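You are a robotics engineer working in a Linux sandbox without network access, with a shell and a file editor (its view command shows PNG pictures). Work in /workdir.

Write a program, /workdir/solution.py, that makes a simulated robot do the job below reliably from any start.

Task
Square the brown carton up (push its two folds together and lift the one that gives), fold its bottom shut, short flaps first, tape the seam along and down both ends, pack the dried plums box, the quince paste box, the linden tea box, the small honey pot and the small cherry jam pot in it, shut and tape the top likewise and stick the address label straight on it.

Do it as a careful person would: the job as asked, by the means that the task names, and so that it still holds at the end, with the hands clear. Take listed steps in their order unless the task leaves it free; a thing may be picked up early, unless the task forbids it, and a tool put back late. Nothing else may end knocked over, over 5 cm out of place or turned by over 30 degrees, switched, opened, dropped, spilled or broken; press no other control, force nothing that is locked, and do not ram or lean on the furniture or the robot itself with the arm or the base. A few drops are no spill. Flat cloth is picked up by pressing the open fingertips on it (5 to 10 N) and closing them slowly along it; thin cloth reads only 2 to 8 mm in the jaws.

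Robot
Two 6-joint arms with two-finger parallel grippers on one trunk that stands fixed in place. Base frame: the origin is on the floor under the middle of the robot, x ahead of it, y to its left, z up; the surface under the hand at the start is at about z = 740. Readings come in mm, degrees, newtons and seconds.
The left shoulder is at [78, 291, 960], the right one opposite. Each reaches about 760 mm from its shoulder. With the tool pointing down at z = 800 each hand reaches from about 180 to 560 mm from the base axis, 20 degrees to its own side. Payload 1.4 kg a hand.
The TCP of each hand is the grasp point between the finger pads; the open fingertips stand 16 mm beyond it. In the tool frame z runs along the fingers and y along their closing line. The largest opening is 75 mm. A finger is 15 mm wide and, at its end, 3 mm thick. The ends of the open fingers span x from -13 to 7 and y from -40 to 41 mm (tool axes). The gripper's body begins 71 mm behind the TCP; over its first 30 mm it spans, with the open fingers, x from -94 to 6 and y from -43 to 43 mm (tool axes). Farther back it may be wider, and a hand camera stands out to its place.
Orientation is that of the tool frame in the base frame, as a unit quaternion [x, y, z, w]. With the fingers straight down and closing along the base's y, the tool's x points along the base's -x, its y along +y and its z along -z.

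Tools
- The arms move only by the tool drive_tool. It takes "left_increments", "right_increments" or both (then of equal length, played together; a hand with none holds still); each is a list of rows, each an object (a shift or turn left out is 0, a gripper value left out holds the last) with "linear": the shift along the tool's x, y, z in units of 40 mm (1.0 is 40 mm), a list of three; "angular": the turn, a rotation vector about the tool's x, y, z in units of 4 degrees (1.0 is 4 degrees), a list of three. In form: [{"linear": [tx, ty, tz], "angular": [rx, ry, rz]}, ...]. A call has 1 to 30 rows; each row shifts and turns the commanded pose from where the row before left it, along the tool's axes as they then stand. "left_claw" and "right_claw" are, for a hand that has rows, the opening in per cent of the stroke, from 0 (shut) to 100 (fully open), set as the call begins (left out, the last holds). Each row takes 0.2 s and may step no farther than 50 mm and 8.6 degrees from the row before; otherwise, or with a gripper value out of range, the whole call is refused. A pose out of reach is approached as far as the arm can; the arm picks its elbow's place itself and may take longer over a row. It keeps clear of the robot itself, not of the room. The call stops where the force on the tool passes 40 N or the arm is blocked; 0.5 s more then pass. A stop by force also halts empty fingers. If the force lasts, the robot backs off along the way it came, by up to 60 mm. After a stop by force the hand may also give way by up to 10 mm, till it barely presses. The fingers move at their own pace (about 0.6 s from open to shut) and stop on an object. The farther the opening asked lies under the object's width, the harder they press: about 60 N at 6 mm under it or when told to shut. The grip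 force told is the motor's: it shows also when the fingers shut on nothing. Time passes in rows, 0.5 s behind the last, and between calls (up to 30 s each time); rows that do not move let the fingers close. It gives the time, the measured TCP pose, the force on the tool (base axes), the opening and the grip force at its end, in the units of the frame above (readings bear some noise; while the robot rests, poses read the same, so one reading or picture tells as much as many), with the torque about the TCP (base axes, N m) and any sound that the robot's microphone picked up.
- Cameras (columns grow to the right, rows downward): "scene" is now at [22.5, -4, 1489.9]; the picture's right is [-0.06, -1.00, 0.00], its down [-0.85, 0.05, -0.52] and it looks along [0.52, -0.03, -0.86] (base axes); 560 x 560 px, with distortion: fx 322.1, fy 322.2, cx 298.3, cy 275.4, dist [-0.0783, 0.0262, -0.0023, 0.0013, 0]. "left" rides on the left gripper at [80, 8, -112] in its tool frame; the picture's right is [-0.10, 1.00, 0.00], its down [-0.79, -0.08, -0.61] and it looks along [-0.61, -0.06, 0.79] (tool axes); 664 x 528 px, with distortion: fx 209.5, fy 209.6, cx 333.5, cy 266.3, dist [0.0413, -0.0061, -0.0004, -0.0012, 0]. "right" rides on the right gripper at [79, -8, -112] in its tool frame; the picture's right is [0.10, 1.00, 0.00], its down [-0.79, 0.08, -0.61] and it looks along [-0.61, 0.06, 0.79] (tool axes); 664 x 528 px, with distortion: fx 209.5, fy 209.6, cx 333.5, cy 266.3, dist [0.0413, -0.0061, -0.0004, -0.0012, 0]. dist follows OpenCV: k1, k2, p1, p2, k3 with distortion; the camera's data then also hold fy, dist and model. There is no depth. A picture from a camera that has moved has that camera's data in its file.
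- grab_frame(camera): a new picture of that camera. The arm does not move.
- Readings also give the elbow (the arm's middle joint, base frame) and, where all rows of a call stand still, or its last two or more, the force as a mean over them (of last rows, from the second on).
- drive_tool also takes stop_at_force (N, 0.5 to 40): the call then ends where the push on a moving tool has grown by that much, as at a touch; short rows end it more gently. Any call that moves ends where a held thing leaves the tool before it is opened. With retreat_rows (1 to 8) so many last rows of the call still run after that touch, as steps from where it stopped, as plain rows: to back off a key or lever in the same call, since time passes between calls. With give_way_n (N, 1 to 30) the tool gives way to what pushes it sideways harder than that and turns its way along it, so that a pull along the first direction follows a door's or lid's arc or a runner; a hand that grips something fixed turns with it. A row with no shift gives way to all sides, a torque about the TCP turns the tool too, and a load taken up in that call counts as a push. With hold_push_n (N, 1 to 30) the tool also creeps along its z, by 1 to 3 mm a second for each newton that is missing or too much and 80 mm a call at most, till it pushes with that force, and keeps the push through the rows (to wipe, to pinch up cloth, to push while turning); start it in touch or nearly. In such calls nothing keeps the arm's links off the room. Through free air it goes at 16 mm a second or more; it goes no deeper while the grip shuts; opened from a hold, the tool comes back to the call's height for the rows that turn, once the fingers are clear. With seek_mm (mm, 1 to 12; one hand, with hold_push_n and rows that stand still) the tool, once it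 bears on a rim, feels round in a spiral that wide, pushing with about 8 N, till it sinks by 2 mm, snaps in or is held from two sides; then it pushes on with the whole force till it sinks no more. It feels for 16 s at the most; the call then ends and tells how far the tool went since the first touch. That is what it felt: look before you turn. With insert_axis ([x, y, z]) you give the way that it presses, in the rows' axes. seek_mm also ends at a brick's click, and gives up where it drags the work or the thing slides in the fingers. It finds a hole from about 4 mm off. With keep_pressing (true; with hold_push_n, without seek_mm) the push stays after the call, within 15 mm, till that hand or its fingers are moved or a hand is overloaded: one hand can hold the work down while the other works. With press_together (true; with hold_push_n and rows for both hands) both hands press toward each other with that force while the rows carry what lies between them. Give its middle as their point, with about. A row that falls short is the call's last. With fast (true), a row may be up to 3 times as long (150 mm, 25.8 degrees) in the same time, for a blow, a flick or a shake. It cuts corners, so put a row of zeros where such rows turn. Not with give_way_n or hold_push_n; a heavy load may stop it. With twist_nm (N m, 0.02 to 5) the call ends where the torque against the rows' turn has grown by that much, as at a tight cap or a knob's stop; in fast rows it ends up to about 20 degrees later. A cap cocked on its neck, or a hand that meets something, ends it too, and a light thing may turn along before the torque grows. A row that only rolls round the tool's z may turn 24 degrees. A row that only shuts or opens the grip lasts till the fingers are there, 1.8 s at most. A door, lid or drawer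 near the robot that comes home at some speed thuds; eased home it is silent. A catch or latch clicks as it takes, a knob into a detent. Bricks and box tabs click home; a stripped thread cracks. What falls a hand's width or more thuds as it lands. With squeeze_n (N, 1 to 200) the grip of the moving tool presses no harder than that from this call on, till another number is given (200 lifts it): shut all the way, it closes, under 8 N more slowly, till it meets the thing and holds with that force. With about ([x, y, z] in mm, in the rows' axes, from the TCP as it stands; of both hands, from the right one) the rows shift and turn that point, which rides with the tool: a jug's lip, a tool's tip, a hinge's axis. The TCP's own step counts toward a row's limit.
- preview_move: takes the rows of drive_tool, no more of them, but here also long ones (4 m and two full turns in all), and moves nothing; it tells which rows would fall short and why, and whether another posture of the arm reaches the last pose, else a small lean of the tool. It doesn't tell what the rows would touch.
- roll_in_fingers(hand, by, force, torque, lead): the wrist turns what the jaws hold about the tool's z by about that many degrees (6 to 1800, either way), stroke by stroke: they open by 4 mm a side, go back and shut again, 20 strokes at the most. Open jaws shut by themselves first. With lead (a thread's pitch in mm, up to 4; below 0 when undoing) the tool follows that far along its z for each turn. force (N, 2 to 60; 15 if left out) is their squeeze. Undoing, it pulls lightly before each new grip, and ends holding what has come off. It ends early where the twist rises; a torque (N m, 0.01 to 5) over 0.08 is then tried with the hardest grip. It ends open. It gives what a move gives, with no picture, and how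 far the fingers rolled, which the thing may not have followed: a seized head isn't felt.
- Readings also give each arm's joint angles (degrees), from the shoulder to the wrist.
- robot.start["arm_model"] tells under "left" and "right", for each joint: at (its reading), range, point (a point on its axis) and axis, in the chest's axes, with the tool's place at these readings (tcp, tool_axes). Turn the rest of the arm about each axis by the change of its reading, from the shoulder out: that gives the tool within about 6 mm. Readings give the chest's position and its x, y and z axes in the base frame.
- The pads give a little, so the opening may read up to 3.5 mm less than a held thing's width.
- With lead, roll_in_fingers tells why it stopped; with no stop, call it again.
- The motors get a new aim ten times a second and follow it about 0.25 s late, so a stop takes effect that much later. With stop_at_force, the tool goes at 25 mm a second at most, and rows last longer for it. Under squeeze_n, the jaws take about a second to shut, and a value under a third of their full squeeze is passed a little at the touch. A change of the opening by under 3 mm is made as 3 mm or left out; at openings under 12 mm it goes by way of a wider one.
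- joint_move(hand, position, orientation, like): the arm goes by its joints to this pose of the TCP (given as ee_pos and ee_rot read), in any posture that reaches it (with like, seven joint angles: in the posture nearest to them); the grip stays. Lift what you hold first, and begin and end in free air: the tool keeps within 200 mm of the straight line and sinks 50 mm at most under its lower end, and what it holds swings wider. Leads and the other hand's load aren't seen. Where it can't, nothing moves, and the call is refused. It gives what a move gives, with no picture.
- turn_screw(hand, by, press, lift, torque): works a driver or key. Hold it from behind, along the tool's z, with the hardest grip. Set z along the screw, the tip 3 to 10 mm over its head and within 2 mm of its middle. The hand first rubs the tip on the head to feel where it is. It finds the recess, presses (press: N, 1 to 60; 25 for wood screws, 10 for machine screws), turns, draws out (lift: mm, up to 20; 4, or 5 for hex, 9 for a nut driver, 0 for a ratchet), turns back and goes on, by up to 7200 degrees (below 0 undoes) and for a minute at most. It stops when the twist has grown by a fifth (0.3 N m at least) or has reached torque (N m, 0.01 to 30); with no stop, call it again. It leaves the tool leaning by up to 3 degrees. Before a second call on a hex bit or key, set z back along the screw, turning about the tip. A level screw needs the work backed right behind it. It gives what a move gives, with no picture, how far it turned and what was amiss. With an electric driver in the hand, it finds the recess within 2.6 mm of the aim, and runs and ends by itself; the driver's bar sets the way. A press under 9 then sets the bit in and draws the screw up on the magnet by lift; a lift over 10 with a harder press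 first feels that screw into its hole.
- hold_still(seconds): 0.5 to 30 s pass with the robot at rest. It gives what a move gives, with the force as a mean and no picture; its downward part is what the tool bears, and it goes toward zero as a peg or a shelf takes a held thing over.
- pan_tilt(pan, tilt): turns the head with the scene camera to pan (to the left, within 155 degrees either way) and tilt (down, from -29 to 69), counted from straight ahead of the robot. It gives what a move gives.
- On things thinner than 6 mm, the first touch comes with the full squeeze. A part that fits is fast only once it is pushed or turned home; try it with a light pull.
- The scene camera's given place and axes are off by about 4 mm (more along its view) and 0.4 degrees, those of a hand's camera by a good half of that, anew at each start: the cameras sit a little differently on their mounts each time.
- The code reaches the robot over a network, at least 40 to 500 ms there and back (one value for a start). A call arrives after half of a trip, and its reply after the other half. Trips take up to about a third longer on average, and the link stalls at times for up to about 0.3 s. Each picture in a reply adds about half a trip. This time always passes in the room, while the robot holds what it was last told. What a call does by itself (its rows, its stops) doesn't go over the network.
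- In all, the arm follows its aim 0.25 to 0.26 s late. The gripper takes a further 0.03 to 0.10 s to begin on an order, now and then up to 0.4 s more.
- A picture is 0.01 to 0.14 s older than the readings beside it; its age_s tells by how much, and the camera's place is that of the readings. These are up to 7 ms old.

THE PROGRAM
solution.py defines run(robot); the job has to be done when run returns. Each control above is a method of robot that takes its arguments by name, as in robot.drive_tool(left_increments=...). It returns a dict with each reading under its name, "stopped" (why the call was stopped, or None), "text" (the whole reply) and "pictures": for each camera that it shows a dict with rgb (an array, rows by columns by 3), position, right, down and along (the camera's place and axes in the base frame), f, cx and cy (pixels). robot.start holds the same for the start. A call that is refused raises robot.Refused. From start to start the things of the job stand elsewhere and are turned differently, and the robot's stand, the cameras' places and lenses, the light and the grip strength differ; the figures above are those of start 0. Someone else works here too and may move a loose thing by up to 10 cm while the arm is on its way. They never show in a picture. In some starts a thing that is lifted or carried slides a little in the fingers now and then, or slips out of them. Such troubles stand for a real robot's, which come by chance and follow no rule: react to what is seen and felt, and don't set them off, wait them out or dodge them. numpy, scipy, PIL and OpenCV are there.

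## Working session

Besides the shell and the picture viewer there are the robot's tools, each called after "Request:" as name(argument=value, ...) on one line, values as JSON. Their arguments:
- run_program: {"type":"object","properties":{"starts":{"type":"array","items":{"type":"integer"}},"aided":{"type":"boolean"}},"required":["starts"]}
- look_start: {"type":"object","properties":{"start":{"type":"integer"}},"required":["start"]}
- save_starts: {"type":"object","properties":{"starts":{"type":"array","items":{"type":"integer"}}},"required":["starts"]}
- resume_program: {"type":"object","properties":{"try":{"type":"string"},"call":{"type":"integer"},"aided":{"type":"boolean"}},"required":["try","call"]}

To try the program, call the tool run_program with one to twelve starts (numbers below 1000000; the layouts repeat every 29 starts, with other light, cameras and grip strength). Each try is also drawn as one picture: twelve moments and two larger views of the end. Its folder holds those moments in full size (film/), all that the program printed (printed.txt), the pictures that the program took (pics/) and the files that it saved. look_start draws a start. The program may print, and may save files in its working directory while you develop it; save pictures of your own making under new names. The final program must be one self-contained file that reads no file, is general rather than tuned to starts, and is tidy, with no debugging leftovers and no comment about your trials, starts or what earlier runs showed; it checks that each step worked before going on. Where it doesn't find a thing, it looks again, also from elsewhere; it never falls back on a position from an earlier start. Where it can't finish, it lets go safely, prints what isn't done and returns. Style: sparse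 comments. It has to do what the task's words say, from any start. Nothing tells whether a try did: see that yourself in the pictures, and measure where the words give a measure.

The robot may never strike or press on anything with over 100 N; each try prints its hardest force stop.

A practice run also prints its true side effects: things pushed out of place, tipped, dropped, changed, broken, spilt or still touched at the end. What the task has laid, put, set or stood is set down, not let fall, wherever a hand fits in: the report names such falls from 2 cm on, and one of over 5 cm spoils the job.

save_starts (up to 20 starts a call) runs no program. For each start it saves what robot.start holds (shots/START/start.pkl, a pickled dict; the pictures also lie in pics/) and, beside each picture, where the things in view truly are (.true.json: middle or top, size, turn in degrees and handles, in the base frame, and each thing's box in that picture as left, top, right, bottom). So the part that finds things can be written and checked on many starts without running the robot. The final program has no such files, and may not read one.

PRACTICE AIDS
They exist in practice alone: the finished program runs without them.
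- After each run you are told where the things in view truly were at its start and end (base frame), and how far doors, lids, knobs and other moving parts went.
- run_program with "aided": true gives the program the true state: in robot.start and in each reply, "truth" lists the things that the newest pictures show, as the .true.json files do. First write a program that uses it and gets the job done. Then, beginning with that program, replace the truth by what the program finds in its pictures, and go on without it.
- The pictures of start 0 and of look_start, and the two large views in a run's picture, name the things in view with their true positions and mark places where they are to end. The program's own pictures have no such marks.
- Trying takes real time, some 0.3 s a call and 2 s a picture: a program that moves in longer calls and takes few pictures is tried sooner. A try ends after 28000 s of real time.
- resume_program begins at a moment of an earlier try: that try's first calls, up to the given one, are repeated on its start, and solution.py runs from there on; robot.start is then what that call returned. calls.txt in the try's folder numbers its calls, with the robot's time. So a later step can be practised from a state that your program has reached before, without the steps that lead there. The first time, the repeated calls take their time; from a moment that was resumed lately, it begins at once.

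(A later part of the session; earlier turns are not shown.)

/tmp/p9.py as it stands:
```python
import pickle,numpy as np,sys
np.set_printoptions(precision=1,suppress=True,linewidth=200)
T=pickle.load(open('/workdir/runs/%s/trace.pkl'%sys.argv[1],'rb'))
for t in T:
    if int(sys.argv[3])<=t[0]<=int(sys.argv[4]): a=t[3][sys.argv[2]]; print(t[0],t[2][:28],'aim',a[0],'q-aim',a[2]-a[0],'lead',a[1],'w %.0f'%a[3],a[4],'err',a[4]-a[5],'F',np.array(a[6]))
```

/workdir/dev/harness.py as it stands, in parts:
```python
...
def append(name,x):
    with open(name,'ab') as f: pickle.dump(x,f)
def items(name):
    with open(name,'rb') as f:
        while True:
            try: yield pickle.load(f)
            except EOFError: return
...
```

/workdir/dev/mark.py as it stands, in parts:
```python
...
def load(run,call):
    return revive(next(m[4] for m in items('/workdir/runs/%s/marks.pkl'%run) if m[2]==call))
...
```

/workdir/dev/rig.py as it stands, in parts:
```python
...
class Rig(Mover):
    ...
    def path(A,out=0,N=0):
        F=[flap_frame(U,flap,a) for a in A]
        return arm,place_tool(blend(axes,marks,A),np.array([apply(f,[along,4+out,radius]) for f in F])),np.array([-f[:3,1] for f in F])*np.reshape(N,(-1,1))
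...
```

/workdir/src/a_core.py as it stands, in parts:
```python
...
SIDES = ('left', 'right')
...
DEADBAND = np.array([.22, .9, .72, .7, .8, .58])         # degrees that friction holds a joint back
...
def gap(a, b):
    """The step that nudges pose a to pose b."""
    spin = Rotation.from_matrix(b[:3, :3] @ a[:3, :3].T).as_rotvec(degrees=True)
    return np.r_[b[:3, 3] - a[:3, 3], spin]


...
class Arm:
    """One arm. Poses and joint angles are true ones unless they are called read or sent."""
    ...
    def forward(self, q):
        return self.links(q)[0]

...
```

```bash
cd /workdir; python3 /tmp/p9.py 109_start290 left 989 996 | cut -c1-220;  python3 /tmp/p9.py 109_start290 left 1015 1028 | cut -c1-220; echo; python3 /tmp/p9.py 109_start329 left 938 952 | cut -c1-220; sed -n '938,948p' runs/109_start329/calls.txt; sed -n '1017,1030p' runs/109_start290/calls.txt
```

```text
989 lay_tape:147<tape_up:202<att aim [45.6 49.1 48.9 54.7 88.9 -1. ] q-aim [-0.1  0.3  0.7 -0.7  0.3 -0.1] lead [0. 0. 0. 0. 0. 0.] w 75 [443.  -83.5 922.8] err [ 1.9  1.6 -6.5] F [ 6.7 -6.8  1.4]
990 lay_tape:147<tape_up:202<att aim [45.6 49.1 48.9 54.7 88.9 -1. ] q-aim [-0.1  0.4  0.5 -0.5  0.1  0.1] lead [0. 0. 0. 0. 0. 0.] w 75 [442.8 -84.2 923.9] err [ 1.7  0.9 -5.4] F [-1.3  0.3 -3.1]
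991 lay_tape:149<tape_up:202<att aim [45.7 54.5 55.6 42.7 89.  -0.9] q-aim [-0.  -0.   1.   3.3 -0.5  0.1] lead [0.1 7.7 4.7 8.5 0.1 0. ] w 74 [438.2 -84.8 848.5] err [-13.7  11.9  -8.8] F [-6.8  4.7 26.2]
993 lay_tape:154<tape_up:202<att aim [45.7 54.5 55.6 42.7 89.  -0.9] q-aim [ 0.1 -1.5  0.1  3.7 -0.3  0.1] lead [0.1 7.7 4.7 8.5 0.1 0. ] w 75 [442.  -88.4 866.5] err [-10.    8.2   9.2] F [ 0.8 -0.2  5.7]
994 lay_tape:154<tape_up:202<att aim [45.7 54.5 55.6 42.7 89.  -0.9] q-aim [ 0.1 -1.5  0.1  3.7 -0.4  0.1] lead [0.1 7.7 4.7 8.5 0.1 0. ] w 75 [441.9 -88.5 866.7] err [-10.    8.1   9.4] F [-0.3 -0.2  7. ]
995 lay_tape:154<tape_up:202<att aim [45.7 54.5 55.6 42.7 89.  -0.9] q-aim [ 0.1 -1.5  0.1  3.7 -0.4  0.1] lead [0.1 7.7 4.7 8.5 0.1 0. ] w 75 [441.9 -88.5 866.7] err [-10.    8.1   9.4] F [0.2 1.1 5.6]
996 lay_tape:154<tape_up:202<att aim [45.7 54.5 55.6 42.7 89.  -0.9] q-aim [ 0.1 -1.5  0.1  3.7 -0.4  0.1] lead [0.1 7.7 4.7 8.5 0.1 0. ] w 75 [441.9 -88.5 866.8] err [-10.    8.1   9.5] F [-0.6  0.4  5.9]
1015 roll:127<round_edge:134<lay_ aim [45.7 54.5 55.6 42.7 89.  -0.9] q-aim [ 0.1 -1.7  0.1  3.8 -0.4  0.1] lead [0.1 7.7 4.7 8.5 0.1 0. ] w 75 [441.8 -88.5 868. ] err [-10.1   8.1  10.7] F [-0.3  2.   5.4]
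1016 roll:127<round_edge:135<lay_ aim [45.7 54.5 55.6 42.7 89.  -0.9] q-aim [ 0.1 -1.7  0.1  3.8 -0.4  0.1] lead [0.1 7.7 4.7 8.5 0.1 0. ] w 75 [441.9 -88.5 868.1] err [-10.1   8.1  10.8] F [-1.2  1.1  5.8]
1017 roll:127<round_edge:135<lay_ aim [45.7 54.5 55.6 42.7 89.  -0.9] q-aim [ 0.1 -1.7  0.1  3.8 -0.4  0.1] lead [0.1 7.7 4.7 8.5 0.1 0. ] w 75 [441.7 -88.4 868.1] err [-10.2   8.2  10.8] F [-0.4  0.4  6.5]
1021 let_go:241<attempt:260 aim [45.7 54.5 55.6 42.7 89.  -0.9] q-aim [  0.1 -10.4   2.3  -5.5  -0.2   0.1] lead [0. 0. 0. 0. 0. 0.] w 75 [ 465.6 -114.6  952.9] err [ 13.7 -17.9  95.6] F [-1.6  1.8 -2.7]
1022 release:81<empty:233<let_go: aim [45.7 54.5 55.6 42.7 89.  -0.9] q-aim [  0.2 -10.4   2.2  -5.5  -0.2   0.1] lead [0. 0. 0. 0. 0. 0.] w 75 [ 465.5 -114.7  953.1] err [ 13.6 -18.   95.8] F [-2.1  2.  -2.4]
1023 release:83<empty:233<let_go: aim [45.6 46.2 60.3 46.1 88.9 -1. ] q-aim [  0.2 -14.1   4.9  -8.2  -0.2   0.1] lead [0. 0. 0. 0. 0. 0.] w 75 [ 443.1  -92.1 1014.9] err [  7.3 -12.5 113.4] F [ 5.5 -4.4  2.3]
1025 park:117<let_go:248<attempt: aim [-60. -10.  85.  78.  90.   0.] q-aim [-15.3   2.8  16.  -10.7 -20.6  -6.6] lead [0. 0. 0. 0. 0. 0.] w 75 [ 181.7  550.  1032. ] err [-11.7  16.6 -75. ] F [1.7 4.1 2.4]
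1026 put_down:124<empty:231<let_g aim [-60. -10.  85.  78.  90.   0.] q-aim [-15.3   2.8  16.  -10.7 -20.6  -6.7] lead [0. 0. 0. 0. 0. 0.] w 75 [ 181.6  549.9 1031.9] err [-11.8  16.5 -75.1] F [1.3 3.7 2.6]
1028 put_down:124<empty:231<let_g aim [-60. -10.  85.  78.  90.   0.] q-aim [-15.3   2.8  16.1 -10.7 -20.6  -6.7] lead [0. 0. 0. 0. 0. 0.] w 75 [ 181.9  549.7 1031.4] err [-11.6  16.3 -75.5] F [1.9 4.3 2.1]

938 release:83<unwind:168<fold_l aim [ 63.3  26.9 129.5 -47.5 128.6 -32.8] q-aim [-2.2 -2.6  0.5  3.1 -2.3  5. ] lead [0. 0. 0. 0. 0. 0.] w 46 [400.5 -46.5 901.9] err [7.3 8.4 4.2] F [ 3.6 -3.7 -3. ]
939 attempt:255 aim [ 63.3  26.9 129.5 -47.5 128.6 -32.8] q-aim [-2.2 -2.6  0.5  3.1 -2.3  5. ] lead [0. 0. 0. 0. 0. 0.] w 46 [400.4 -46.5 901.9] err [7.2 8.4 4.2] F [ 2.6 -3.7 -2.9]
940 park:117<locate:248<see_box: aim [ 64.5  25.  131.6 -47.4 129.8 -32.2] q-aim [-2.3 -2.6  0.7  3.1 -2.3  4.8] lead [0. 0. 0. 0. 0. 0.] w 46 [389.1 -40.4 902.5] err [ 6.7 10.   1.8] F [ 3.2 -4.4 -3.2]
942 park:117<locate:248<see_box: aim [-60. -10.  85.  78.  90.   0.] q-aim [ 0.4  6.1 -0.3 -1.1  0.8  0.2] lead [0. 0. 0. 0. 0. 0.] w 46 [ 217.8  547.  1080.5] err [  9.8  17.2 -24.3] F [ 1.1 -1.  -3. ]
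944 attempt:255 aim [-60. -10.  85.  78.  90.   0.] q-aim [ 0.4  6.1 -0.4 -1.1  0.8  0.3] lead [0. 0. 0. 0. 0. 0.] w 46 [ 217.8  546.9 1080.7] err [  9.8  17.1 -24.1] F [-0.1  1.  -2.6]
946 crease:269<tape_up:195<attem aim [-60. -10.  85.  78.  90.   0.] q-aim [ 0.4  6.  -0.4 -1.1  0.8  0.4] lead [0. 0. 0. 0. 0. 0.] w 0 [ 217.9  546.9 1080.9] err [  9.9  17.1 -23.9] F [ 0.1 -0.2 -2.8]
948 crease:270<tape_up:195<attem aim [44.  50.9 58.9 27.5 69.1 98.2] q-aim [-34.6 -16.1   7.9  15.7   1.7 -29.7] lead [0. 0. 0. 0. 0. 0.] w 0 [589.3 121.2 999.6] err [131.6 327.4  52.6] F [-8.6  1.2 -3.1]
949 crease:270<tape_up:195<attem aim [44.  50.9 58.9 27.5 69.1 98.2] q-aim [-2.  -1.6  2.7 -2.1 -4.5  2.3] lead [0. 0. 0. 0. 0. 0.] w 0 [ 463.1 -195.4  958.1] err [ 5.5 10.9 11.1] F [-7.8  5.9 -1.6]
950 crease:270<tape_up:195<attem aim [44.  50.9 58.9 27.5 69.1 98.2] q-aim [-1.1 -0.3  0.8 -1.9 -4.3  2.3] lead [0. 0. 0. 0. 0. 0.] w 0 [ 459.7 -204.6  956.4] err [2.1 1.6 9.5] F [-8.6  7.9 -0.8]
951 crease:270<tape_up:195<attem aim [44.  50.9 58.9 27.5 69.1 98.2] q-aim [-1.1 -0.3  0.7 -0.2 -1.2  0.3] lead [0. 0. 0. 0. 0. 0.] w 0 [ 463.4 -198.3  946.9] err [ 5.8  7.9 -0. ] F [-7.   6.7 -0.3]
952 crease:270<tape_up:195<attem aim [44.  50.9 58.9 27.5 69.1 98.2] q-aim [-1.1 -0.2  0.6 -0.2 -1.   0.3] lead [0. 0. 0. 0. 0. 0.] w 0 [ 463.7 -198.4  946.6] err [ 6.1  7.8 -0.3] F [-3.9  3.7  0.9]
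938 1583.6 s drive_tool
939 1584.7 s hold_still
940 1585.9 s drive_tool
941 1586.8 s preview_move
942 1592.2 s drive_tool
943 1592.3 s grab_frame
944 1594.0 s hold_still
945 1594.1 s grab_frame
946 1596.4 s drive_tool
947 1596.6 s preview_move
948 1600.6 s drive_tool
1017 1927.9 s drive_tool
1018 1928.2 s grab_frame
1019 1928.6 s grab_frame
1020 1929.0 s grab_frame
1021 1930.8 s drive_tool
1022 1931.8 s drive_tool
1023 1934.0 s drive_tool
1024 1934.3 s preview_move
1025 1940.7 s drive_tool
1026 1942.1 s drive_tool
1027 1942.7 s preview_move
1028 1949.5 s drive_tool
1029 1950.6 s drive_tool
1030 1951.8 s drive_tool
```

```bash
cd /workdir; python3 /tmp/p9.py 109_start312 left 138 152 | cut -c1-220; echo; python3 /tmp/p9.py 109_start320 left 548 562 | cut -c1-220; cat runs/109_start329/printed.txt | head
```

```text
138 reach:75<take_up:104<set_asi aim [-60. -10.  85.  78.  90.   0.] q-aim [ 0.1  0.3 -2.1  0.9 -0.3  0.1] lead [0. 0. 0. 0. 0. 0.] w 72 [ 194.5  533.7 1121.2] err [1.7 0.  8.4] F [ 0.2  0.4 -0.3]
139 reach:75<take_up:104<set_asi aim [-60. -10.  85.  78.  90.   0.] q-aim [ 0.1  0.3 -2.1  0.9 -0.3  0.1] lead [0. 0. 0. 0. 0. 0.] w 72 [ 194.5  533.7 1121.2] err [1.7 0.  8.4] F [-0.2 -0.7 -1.2]
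140 reach:75<take_up:104<set_asi aim [-60. -10.  85.  78.  90.   0.] q-aim [ 0.1  0.3 -2.1  0.9 -0.4  0.1] lead [0. 0. 0. 0. 0. 0.] w 72 [ 194.5  533.7 1121.3] err [1.7 0.  8.5] F [ 1.1 -0.9 -1.6]
141 reach:75<take_up:104<set_asi aim [-60. -10.  85.  78.  90.   0.] q-aim [ 0.1  0.3 -2.1  0.9 -0.4  0.1] lead [0. 0. 0. 0. 0. 0.] w 72 [ 194.5  533.7 1121.3] err [1.7 0.  8.5] F [ 0.1 -0.6 -0.1]
142 take_up:106<set_aside:66<att aim [-60. -10.  85.  78.  90.   0.] q-aim [ 0.1  0.3 -2.1  0.9 -0.4  0.1] lead [0. 0. 0. 0. 0. 0.] w 72 [ 194.5  533.7 1121.4] err [1.7 0.  8.6] F [ 0.3  0.1 -0.4]
143 take_up:106<set_aside:66<att aim [-60. -10.  85.  78.  90.   0.] q-aim [ 0.1  0.3 -2.1  1.  -0.4  0.1] lead [0. 0. 0. 0. 0. 0.] w 72 [ 194.5  533.7 1121.4] err [1.7 0.  8.6] F [0.5 0.3 0.1]
144 take_up:110<set_aside:66<att aim [-60. -10.  85.  78.  90.   0.] q-aim [ 0.1  0.3 -2.1  1.  -0.4  0.1] lead [0. 0. 0. 0. 0. 0.] w 72 [ 194.5  533.7 1121.5] err [1.7 0.  8.7] F [ 0.2 -0.2 -1.6]
145 take_up:111<set_aside:66<att aim [-60. -10.  85.  78.  90.   0.] q-aim [ 0.1  0.3 -2.2  1.  -0.4  0.1] lead [0. 0. 0. 0. 0. 0.] w 72 [ 194.5  533.7 1121.5] err [1.7 0.  8.7] F [ 0.5 -1.  -1.1]
147 put_down:124<set_aside:67<at aim [-60. -10.  85.  78.  90.   0.] q-aim [ 0.1  0.3 -2.2  1.  -0.4  0.1] lead [0. 0. 0. 0. 0. 0.] w 72 [ 194.7  533.8 1121.5] err [1.9 0.1 8.7] F [ 0.9  0.1 -0.3]
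148 put_down:124<set_aside:67<at aim [-60. -10.  85.  78.  90.   0.] q-aim [ 0.1  0.3 -2.2  1.  -0.4  0.1] lead [0. 0. 0. 0. 0. 0.] w 72 [ 194.7  533.8 1121.6] err [1.9 0.1 8.8] F [ 0.   0.6 -0.5]
149 put_down:124<set_aside:67<at aim [-60. -10.  85.  78.  90.   0.] q-aim [ 0.1  0.3 -2.2  1.  -0.4  0.1] lead [0. 0. 0. 0. 0. 0.] w 72 [ 194.7  533.8 1121.6] err [1.9 0.1 8.8] F [ 0.  -0.2 -1.3]
150 put_down:126<set_aside:67<at aim [-60. -10.  85.  78.  90.   0.] q-aim [ 0.1  0.3 -2.2  1.  -0.4  0.1] lead [0. 0. 0. 0. 0. 0.] w 72 [ 194.7  533.8 1121.6] err [1.9 0.1 8.8] F [ 0.7  0.6 -0.8]
151 put_down:130<set_aside:67<at aim [-60. -10.  85.  78.  90.   0.] q-aim [ 0.1  0.3 -2.2  1.  -0.4  0.1] lead [0. 0. 0. 0. 0. 0.] w 72 [ 194.7  533.7 1121.7] err [1.9 0.  8.9] F [ 0.2  0.2 -1.3]
152 release:81<put_down:132<set_ aim [-60. -10.  85.  78.  90.   0.] q-aim [ 0.1  0.3 -2.2  1.  -0.4  0.1] lead [0. 0. 0. 0. 0. 0.] w 72 [ 194.7  533.7 1121.7] err [1.9 0.  8.9] F [ 0.1  0.5 -2. ]

549 let_go:241<attempt:260 aim [ 16.6  52.6  76.4 -39.1  22.4   0.6] q-aim [-0.1  0.2  0.1 -0.  -0.1  0.5] lead [0. 0. 0. 0. 0. 0.] w 0 [567.6 -15.9 972.3] err [ 0.2  1.  -2.1] F [ 1.3 -0.3  1.9]
550 release:81<empty:233<let_go: aim [ 16.6  52.6  76.4 -39.1  22.4   0.6] q-aim [-0.1  0.2  0.1 -0.  -0.1  0.5] lead [0. 0. 0. 0. 0. 0.] w 0 [567.6 -15.9 972.2] err [ 0.2  1.  -2.2] F [1.1 0.  1.5]
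551 release:83<empty:233<let_go: aim [ 11.5  49.   83.3 -42.5  17.2   0.6] q-aim [-0.2  1.1 -0.1 -0.6 -0.3  0.5] lead [0. 0. 0. 0. 0. 0.] w 0 [562.8  34.7 965.1] err [ 0.3  1.9 -9.1] F [ 7.7 -2.1 -2.6]
553 park:117<let_go:248<attempt: aim [-60. -10.  85.  78.  90.   0.] q-aim [-0.5 -1.   3.  -1.3 -0.5 -0.5] lead [0. 0. 0. 0. 0. 0.] w 0 [ 170.5  527.5 1102.3] err [-2.8 -2.5 -9.6] F [ 0.8 -0.5 -2.9]
554 attempt:255 aim [-60. -10.  85.  78.  90.   0.] q-aim [-0.5 -1.   2.9 -1.  -0.3 -0.5] lead [0. 0. 0. 0. 0. 0.] w 0 [ 169.7  527.1 1102.1] err [-3.6 -2.9 -9.8] F [-0.8 -1.3 -4.7]
556 reach:67<pinch:232<fold_long aim [-60. -10.  85.  78.  90.   0.] q-aim [-0.5 -1.   2.9 -1.  -0.1 -0.5] lead [0. 0. 0. 0. 0. 0.] w 46 [ 169.4  527.3 1102.3] err [-3.9 -2.7 -9.6] F [-1.1 -1.8 -3.7]
558 reach:68<pinch:232<fold_long aim [ 12.6  44.9  70.    4.2  20.7 -27.1] q-aim [-34.5 -25.6   8.2  34.4  32.4  12.9] lead [0. 0. 0. 0. 0. 0.] w 46 [ 516.   393.9 1058.7] err [-46.6 361.8  63.7] F [-6.  -3.1 -2.8]
559 reach:68<pinch:232<fold_long aim [ 12.6  44.9  70.    4.2  20.7 -27.1] q-aim [-0.2 -0.4  0.3 -0.3 -0.2 -0.3] lead [0. 0. 0. 0. 0. 0.] w 46 [563.   34.7 998.1] err [0.4 2.6 3.1] F [-6.5  1.1 -0.9]
560 reach:68<pinch:232<fold_long aim [ 12.6  44.9  70.    4.2  20.7 -27.1] q-aim [-0.2 -0.1  0.2 -0.3 -0.2 -0.2] lead [0. 0. 0. 0. 0. 0.] w 46 [563.1  33.8 995.8] err [0.5 1.7 0.7] F [-5.7  0.8 -0.1]
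561 reach:68<pinch:232<fold_long aim [ 12.6  45.6  71.7   1.9  20.7 -27.1] q-aim [-0.2 -0.   0.4 -0.6 -0.2 -0.1] lead [0. 0. 0. 0. 0. 0.] w 46 [563.1  33.8 982.6] err [ 0.5  1.7 -0.5] F [2.  1.3 3. ]
562 reach:68<pinch:232<fold_long aim [ 12.6  45.6  71.7   1.9  20.7 -27.1] q-aim [-0.1 -0.   0.4 -0.7 -0.1  0.2] lead [0. 0. 0. 0. 0. 0.] w 46 [563.1  33.5 982.1] err [ 0.5  1.4 -0.9] F [-4.4  1.3  0.2]
138 s: starting over to move the dried plums box out of the way (the dried plums box is not where it was).
212 s: starting over to move the cherry jam pot out of the way (the cherry jam pot is not where it was).
ALL DONE; troubles 2; sim 2011 s, real 4020 s
```

```bash
cd /workdir; cp solution.py /tmp/stub.py; cat > solution.py <<'E'
def run(robot):
    r = robot.start
    print(r.get('text')); print({k: v for k, v in r.items() if k not in ('pictures', 'text', 'arm_model', 'truth')})
E
```

```text
(no output)
```

Request:
resume_program(try="109_start290", call=993)

```text
start 290: the program ran to its end; ended at 1898 s after 0 calls; force stops 1, the hardest at 40 N; side effects: sk parcel back top is still touched; sk parcel front top is still touched; sk tape gun is still touched; picture: runs/110_start290/film.png
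truly, at the start (base frame, mm): brown carton middle [440.0, 25.0, 742.0], turned -90.0 degrees; dried plums box middle [410.0, 225.0, 758.0], turned -85.0 degrees; brown carton inside top [395.0, 25.0, 818.0], turned -90.0 degrees; quince paste box middle [409.0, 451.0, 754.0], turned -122.0 degrees; linden tea box middle [520.0, 415.0, 760.0], turned 4.0 degrees; small honey pot middle [363.0, -496.0, 761.0], turned 132.0 degrees; small cherry jam pot middle [503.0, -535.0, 761.0], turned -78.0 degrees; address label middle [550.0, 240.0, 815.0], turned -90.0 degrees; red tape gun middle [455.0, -341.0, 769.0], turned 2.0 degrees; brown carton right bottom flap middle [355.0, -160.0, 744.0], turned to -0.0 degrees (shut 90.0, open 0.0); brown carton back bottom flap middle [351.0, -125.0, 751.0], turned to 0.0 degrees (shut 90.0, open 0.0); brown carton right wall middle [440.0, -160.0, 744.0], turned to 2.0 degrees (shut 90.0, open 0.0); label feeder middle [576.0, 240.0, 777.0], turned -90.0 degrees; brown carton back wall middle [440.0, -125.0, 751.0], turned to 178.0 degrees (shut 90.0, open 0.0)
truly, at the end (base frame, mm): brown carton middle [564.0, -103.0, 792.0], turned -47.0 degrees; dried plums box middle [576.0, -159.0, 765.0], turned -48.0 degrees; brown carton inside top [508.0, -155.0, 748.0], turned -47.0 degrees; quince paste box middle [496.0, -168.0, 803.0], turned 133.0 degrees; linden tea box middle [521.0, -207.0, 767.0], turned -48.0 degrees; address label middle [550.0, 241.0, 815.0], turned -90.0 degrees; brown carton left top flap middle [458.0, -101.0, 840.0], turned to 89.3 degrees (shut 90.0, open 0.0); red tape gun middle [649.0, -308.0, 884.0], turned 146.0 degrees; brown carton left wall middle [432.0, -73.0, 792.0], turned to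 89.7 degrees (shut 90.0, open 0.0); brown carton back top flap middle [479.0, -182.0, 849.0], turned to 81.3 degrees (shut 90.0, open 0.0); brown carton front top flap middle [536.0, -129.0, 848.0], turned to 83.3 degrees (shut 90.0, open 0.0); brown carton left bottom flap middle [458.0, -101.0, 745.0], turned to 89.7 degrees (shut 90.0, open 0.0); brown carton back wall middle [451.0, -208.0, 792.0], turned to 90.3 degrees (shut 90.0, open 0.0); brown carton right top flap middle [558.0, -209.0, 840.0], turned to 89.2 degrees (shut 90.0, open 0.0); brown carton right wall middle [584.0, -237.0, 792.0], turned to 89.7 degrees (shut 90.0, open 0.0); brown carton back bottom flap middle [480.0, -182.0, 742.0], turned to 90.0 degrees (shut 90.0, open 0.0)
truly, parts that move: brown carton right bottom flap turns from 90 (shut) to 0 (open) degrees: -0 at the start, -0.1 to 139.6 on the way, 89.7 at the end; brown carton back bottom flap turns from 90 (shut) to 0 (open) degrees: 0 at the start, -14 to 90.3 on the way, 90 at the end; brown carton right wall turns from 90 (shut) to 0 (open) degrees: 2 at the start, 2 to 135 on the way, 89.7 at the end; brown carton back wall turns from 90 (shut) to 0 (open) degrees: 178 at the start, 45 to 178 on the way, 90.3 at the end; brown carton left wall turns from 90 (shut) to 0 (open) degrees: 2 at the start, 2 to 135 on the way, 89.7 at the end; brown carton left bottom flap turns from 90 (shut) to 0 (open) degrees: 0 at the start, 0 to 144.5 on the way, 89.7 at the end; brown carton left top flap turns from 90 (shut) to 0 (open) degrees: 0 at the start, -0.2 to 139.5 on the way, 89.3 at the end; brown carton front top flap turns from 90 (shut) to 0 (open) degrees: 0 at the start, -0.8 to 90.3 on the way, 83.3 at the end
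time: 1898.3
left_ee_pos: [444.0, -94.8, 871.6]
left_ee_rot: [0.399, 0.886, -0.093, 0.217]
left_ft_force: [-1.1, 0.4, 4.9]
left_mean force: [-0.15, 0.44, 6.01]
left_moment: [0.02, 0.03, -0.01]
left_gripper_width: 75.0
left_finger_force: 0.1
left_joint angles: [45.8, 52.0, 0.0, 55.7, 45.0, 89.3, -2.6]
left_elbow: [218.9, 137.0, 1123.0]
right_ee_pos: [651.0, -292.3, 920.1]
right_ee_rot: [-0.228, 0.785, 0.289, 0.498]
right_ft_force: [3.6, -2.5, -0.2]
right_mean force: [3.22, -1.18, -0.87]
right_moment: [0.17, 0.28, -0.09]
right_gripper_width: 21.8
right_finger_force: 59.9
right_joint angles: [-11.6, 46.6, 0.0, 76.6, 0.8, 37.0, -14.3]
right_elbow: [267.0, -343.0, 1140.9]
right joints allow a turn about the tool's z of: [130.0, -100.0]
chest position: [-0.2, 0.1, 960.1]
chest axes: [[1.0, 0.0, 0.0001], [0.0, 1.0, 0.0], [-0.0001, 0.0, 1.0]]
head pan, tilt: [0.0, 56.1]
stops so far: 1, the hardest at 40 N
{'stopped': None, 'time': 1898.3, 'left_ee_pos': [444.0, -94.8, 871.6], 'left_ee_rot': [0.399, 0.886, -0.093, 0.217], 'left_ft_force': [-1.1, 0.4, 4.9], 'left_mean force': [-0.15, 0.44, 6.01], 'left_moment': [0.02, 0.03, -0.01], 'left_gripper_width': 75.0, 'left_finger_force': 0.1, 'left_joint angles': [45.8, 52.0, 0.0, 55.7, 45.0, 89.3, -2.6], 'left_elbow': [218.9, 137.0, 1123.0], 'right_ee_pos': [651.0, -292.3, 920.1], 'right_ee_rot': [-0.228, 0.785, 0.289, 0.498], 'right_ft_force': [3.6, -2.5, -0.2], 'right_mean force': [3.22, -1.18, -0.87], 'right_moment': [0.17, 0.28, -0.09], 'right_gripper_width': 21.8, 'right_finger_force': 59.9, 'right_joint angles': [-11.6, 46.6, 0.0, 76.6, 0.8, 37.0, -14.3], 'right_elbow': [267.0, -343.0, 1140.9], "right joints allow a turn about the tool's z of": [130.0, -100.0], 'chest position': [-0.2, 0.1, 960.1], 'chest axes': [[1.0, 0.0, 0.0001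], [0.0, 1.0, 0.0], [-0.0001, 0.0, 1.0]], 'head pan, tilt': [0.0, 56.1], 'stops so far': '1, the hardest at 40 N'}
```

```bash
cd /workdir; cp /tmp/stub.py solution.py; cat > /tmp/s3.py <<'E'
import sys; sys.path[:0]=['/workdir/src','/workdir/dev']
import pickle,numpy as np,glob
from a_core import *
np.set_printoptions(precision=1,suppress=True,linewidth=200)
arms={h:Arm(pickle.load(open('/workdir/shots/12/start.pkl','rb')),h) for h in SIDES}
rows=[]
for f in sorted(glob.glob('/workdir/runs/10[5-9]*/trace.pkl')):
    T=pickle.load(open(f,'rb'))
    for a,b in zip(T,T[1:]):
        for h in SIDES:
            aim,lead,q,w,p,g,F=a[3][h]
            if np.abs(lead).max()<4: continue
            A=arms[h]; sent=aim+lead+np.sign(lead)*(DEADBAND+.15*np.abs(lead))
            e=gap(A.forward(q),A.forward(sent)); 
            rows.append((np.linalg.norm(e[:3]),np.linalg.norm(e[3:]),np.abs(sent-q).max(),f.split('/')[-2],h[0],a[0],a[2][:26],np.array(F),np.array(b[3][h][6]),b[0]-a[0]))
rows.sort(key=lambda r:-r[0])
seen=set()
for r in rows:
    k=(r[3],r[4],r[5]//12)
    if k in seen: continue
    seen.add(k); print('%.0f mm %.0f deg joint %.1f'%r[:3],*r[3:])
    if len(seen)>42: break
E
python3 /tmp/s3.py; python3 /tmp/p9.py 109_start329 left 926 938 | cut -c1-220
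```

```text
193 mm 16 deg joint 32.0 109_start330 r 219 drag:179<lay_out:87<square [5.9 0.9 5.6] [ 6.4 -3.   7.9] 1
187 mm 14 deg joint 20.8 105_start71 l 1200 drag:176<ready:272<take_la [ 1.3 -6.9  7.6] [ 3.3 -4.5  7.1] 1
177 mm 50 deg joint 20.2 109_start312 l 945 swing:163<fold_long:255<at [-1.2  2.   3.6] [-1.4  1.5  3. ] 1
176 mm 26 deg joint 9.9 105_start71 l 1059 crease:271<tape_up:195<att [-3.3  2.6  4.1] [-3.7  1.9 20.1] 1
176 mm 27 deg joint 21.5 109_start312 l 1386 swing:163<fold_long:255<at [-4.9  7.7 22.4] [ 1.3 -1.2  2.5] 1
172 mm 25 deg joint 20.1 109_start312 l 1273 swing:163<fold_long:255<at [-5.1 10.8 25. ] [ 2.3 -1.6  2.3] 1
171 mm 28 deg joint 14.0 105_start38 l 897 crease:271<tape_up:195<att [-1.4  0.8  3.8] [-6.2  4.  15.2] 1
169 mm 14 deg joint 26.9 109_start318 r 269 both:101<square_up:115<att [ 7.8 -9.3  0.2] [ -3.6 -23.4   7.5] 1
168 mm 28 deg joint 13.9 105_start31 l 1090 crease:271<tape_up:195<att [-0.5  1.1  2.2] [0.5 0.8 2.3] 1
168 mm 50 deg joint 23.6 109_start312 l 1019 swing:163<fold_long:255<at [0.4 0.7 3. ] [-0.1  0.7  0.9] 1
167 mm 27 deg joint 12.6 105_start62 l 927 crease:271<tape_up:195<att [-1.   1.5  4.1] [-4.7  3.3 17.6] 1
167 mm 27 deg joint 12.8 109_start318 l 915 crease:272<tape_up:195<att [-2.9  2.   3.6] [-4.6  5.4 18.8] 1
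166 mm 27 deg joint 12.6 105_start64 l 1069 crease:271<tape_up:195<att [-1.   2.   3.3] [-4.   1.9 18.8] 1
165 mm 17 deg joint 24.5 105_start71 l 692 drag:176<ready:272<turn_ov [ 3.3 -4.6  8.5] [ 3.7 -5.2  8.9] 1
163 mm 27 deg joint 12.5 109_start339 l 901 crease:272<tape_up:195<att [-2.   0.9  3.7] [-5.   2.7 17.5] 1
161 mm 17 deg joint 21.3 105_start52 l 914 drag:176<ready:272<turn_ov [ 2.9 -5.5  9.3] [ 2.6 -2.5  9.3] 1
161 mm 15 deg joint 27.4 109_start329 r 283 both:101<square_up:115<att [  4.9 -10.7   0.6] [-6.  -6.9  7.7] 1
161 mm 27 deg joint 12.1 105_start66 l 417 crease:271<tape_up:195<att [-1.3  0.5  2.5] [-4.3  2.8 16.3] 1
160 mm 15 deg joint 26.0 109_start312 r 275 both:101<square_up:115<att [ 8.  -7.8  0.6] [ -2.4 -24.    8.2] 1
160 mm 25 deg joint 11.9 105_start72 l 977 crease:271<tape_up:195<att [-2.5  4.6 22.1] [-0.6  0.1 -3.3] 1
160 mm 16 deg joint 27.3 109_start320 r 271 both:101<square_up:115<att [ 3.9 -8.5 -0.2] [-5.9 -7.6  8.3] 1
160 mm 16 deg joint 26.3 109_start345 r 293 both:101<square_up:115<att [ 7.1 -8.  -0.3] [-2.8 -6.6  9. ] 1
159 mm 16 deg joint 28.9 105_start64 r 328 both:101<square_up:115<att [-0.7 -9.5 -1.2] [-10.4 -18.7   4.6] 1
159 mm 26 deg joint 12.0 109_start343 l 1420 crease:272<tape_up:195<att [-5.9  4.1 20.2] [-0.6  0.1 -2.8] 1
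158 mm 28 deg joint 13.4 105_start64 l 557 crease:271<tape_up:195<att [-0.4  0.5  1.8] [-3.5  3.7 15.2] 1
158 mm 25 deg joint 12.2 105_start50 l 1001 crease:271<tape_up:195<att [-4.6  4.1 21.8] [-0.3  0.  -3.9] 1
158 mm 25 deg joint 10.4 105_start71 l 1095 lay_tape:149<tape_up:202<a [-3.8  5.  25.6] [-2.7  4.1 25.3] 2
158 mm 25 deg joint 10.4 105_start71 l 1113 roll:127<round_edge:134<la [-2.9  4.7 25.8] [-3.4  5.2 27. ] 1
158 mm 25 deg joint 10.4 105_start71 l 1116 roll:127<round_edge:135<la [-3.3  4.  26.1] [-2.1  4.6 25.5] 1
158 mm 23 deg joint 20.4 109_start312 l 1148 swing:163<fold_long:255<at [-0.8  8.8 22.3] [ 0.5 -0.1 -0.6] 1
156 mm 26 deg joint 11.7 109_start331 l 969 crease:272<tape_up:195<att [-6.   4.1 22.3] [-0.3  0.4 -3.3] 1
156 mm 24 deg joint 11.0 109_start329 l 956 crease:272<tape_up:195<att [-2.6  5.4 21.1] [ 0.6 -1.  -4. ] 1
156 mm 16 deg joint 29.0 109_start290 r 262 both:101<square_up:115<att [ 2.6 -9.9  0.2] [-11.6 -18.6   6.5] 1
155 mm 16 deg joint 26.7 105_start48 r 265 both:101<square_up:115<att [ 7.1 -8.3  2.2] [ 0.8 -0.9  3.8] 1
155 mm 25 deg joint 11.7 109_start350 l 989 crease:272<tape_up:195<att [-5.   3.6 21. ] [-0.6  0.4 -3.7] 1
155 mm 25 deg joint 12.5 105_start48 l 947 crease:271<tape_up:195<att [-1.9  4.8 21.4] [ 0.3 -0.8 -3.2] 1
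155 mm 26 deg joint 11.4 109_start290 l 956 crease:272<tape_up:195<att [-5.9  3.5 22.3] [-0.2  0.9 -3.3] 1
155 mm 26 deg joint 11.8 109_start330 l 994 crease:272<tape_up:195<att [-4.7  3.6 21.2] [ 0.1  0.2 -2.9] 1
155 mm 15 deg joint 27.3 105_start52 r 321 both:101<square_up:115<att [ 7.8 -8.5  1.1] [0.8 0.5 0.2] 1
155 mm 15 deg joint 26.3 105_start62 r 286 both:101<square_up:115<att [ 8.  -8.6  0.7] [-3.9 -7.3 12.1] 1
155 mm 24 deg joint 11.5 109_start290 l 1011 roll:127<stretch:142<lay_t [0.  1.  5.5] [-0.7  0.7  5.8] 1
154 mm 24 deg joint 11.4 105_start38 l 931 lay_tape:149<tape_up:202<a [-1.6  0.4  6.5] [-5.2  4.7 25.6] 1
154 mm 24 deg joint 11.4 109_start290 l 997 lay_tape:154<tape_up:202<a [-0.5  0.2  6.5] [-0.7  0.4  5.8] 1
927 reach:68<pinch:232<fold_long aim [ 44.6   9.6 137.5 -36.7  97.2   2.7] q-aim [ 0.1 -0.2 -0.   0.7  0.2  1. ] lead [0. 0. 0. 0. 0. 0.] w 46 [413.4  -6.6 920.8] err [-1.5  0.7 -1.2] F [-0.1  0.2  3. ]
928 reach:68<pinch:232<fold_long aim [ 44.4  12.4 135.2 -37.3  96.9   2.6] q-aim [-0.  -0.4  0.7  0.1  0.1  0.9] lead [0. 0. 0. 0. 0. 0.] w 46 [421.4 -11.6 915.2] err [-2.5  2.5 -2.7] F [-4.3  3.7  0.2]
929 reach:68<pinch:232<fold_long aim [ 44.4  12.4 135.2 -37.3  96.9   2.6] q-aim [-0.1 -0.1 -0.2  0.1 -0.2  0.2] lead [0. 0. 0. 0. 0. 0.] w 46 [424.6 -14.3 919. ] err [ 0.7 -0.2  1.1] F [-3.4  2.5  1.2]
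930 reach:74<pinch:232<fold_long aim [ 43.5  23.4 124.7 -37.8  96.1   2.2] q-aim [ 0.2  0.1  0.1 -0.1 -0.  -0.1] lead [0. 0. 0. 0. 0. 0.] w 46 [460.  -43.1 899.6] err [-1.5 -0.8 -1.2] F [-5.1  3.2  2.6]
931 reach:75<pinch:232<fold_long aim [ 43.5  23.4 124.7 -37.8  96.1   2.2] q-aim [-0.2 -0.1 -0.   0.  -0.6 -0.1] lead [0. 0. 0. 0. 0. 0.] w 46 [461.8 -42.1 900.9] err [0.3 0.1 0.2] F [-1.2  0.3 -1.7]
932 pinch:233<fold_long:242<atte aim [ 43.5  23.4 124.7 -37.8  96.1   2.2] q-aim [-0.3 -0.1 -0.   0.  -0.2 -0.5] lead [0. 0. 0. 0. 0. 0.] w 3 [463.5 -40.1 901.1] err [2.  2.1 0.4] F [-1.8  1.4  1.2]
933 pinch:233<fold_long:242<atte aim [ 43.5  23.4 124.7 -37.8  96.1   2.2] q-aim [-0.3 -0.1 -0.   0.  -0.2 -0.5] lead [0. 0. 0. 0. 0. 0.] w 3 [463.6 -40.1 901.1] err [2.1 2.1 0.4] F [-1.1  1.4 -0.1]
934 swing:163<fold_long:251<atte aim [ 56.8  31.9 120.7 -43.6 120.5 -27.9] q-aim [ 0.1  0.2 -0.2  1.2  0.1  0.4] lead [ 0.   2.9  2.2 11.  -1.8  0.4] w 3 [440.3 -68.3 885.6] err [-0.8  1.2 -4.1] F [-2.4  3.2 10.4]
935 swing:163<fold_long:255<atte aim [ 64.5  53.7 113.4 -69.9 136.7 -71.6] q-aim [-0.3 -2.5  0.9  4.7 -0.4  5.3] lead [ 0.   3.2  2.  10.5 -1.2  1.6] w 3 [427.8 -84.8 856.8] err [ 0.1  2.3 -0. ] F [-1.6  2.4 11.1]
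936 unwind:167<fold_long:258<att aim [ 58.8  34.9 119.7 -46.8 124.4 -34.5] q-aim [-1.5 -2.   0.7  2.1 -2.2  3.6] lead [0. 0. 0. 0. 0. 0.] w 3 [442.5 -68.1 889. ] err [4.7 5.7 3.8] F [ 0.9 -3.7 -0.3]
937 release:81<unwind:168<fold_l aim [ 58.8  34.9 119.7 -46.8 124.4 -34.5] q-aim [-1.8 -2.1  0.8  2.3 -2.5  4.8] lead [0. 0. 0. 0. 0. 0.] w 46 [442.3 -66.6 886.8] err [4.6 7.2 1.6] F [ 1.4 -2.9 -1.6]
938 release:83<unwind:168<fold_l aim [ 63.3  26.9 129.5 -47.5 128.6 -32.8] q-aim [-2.2 -2.6  0.5  3.1 -2.3  5. ] lead [0. 0. 0. 0. 0. 0.] w 46 [400.5 -46.5 901.9] err [7.3 8.4 4.2] F [ 3.6 -3.7 -3. ]
```

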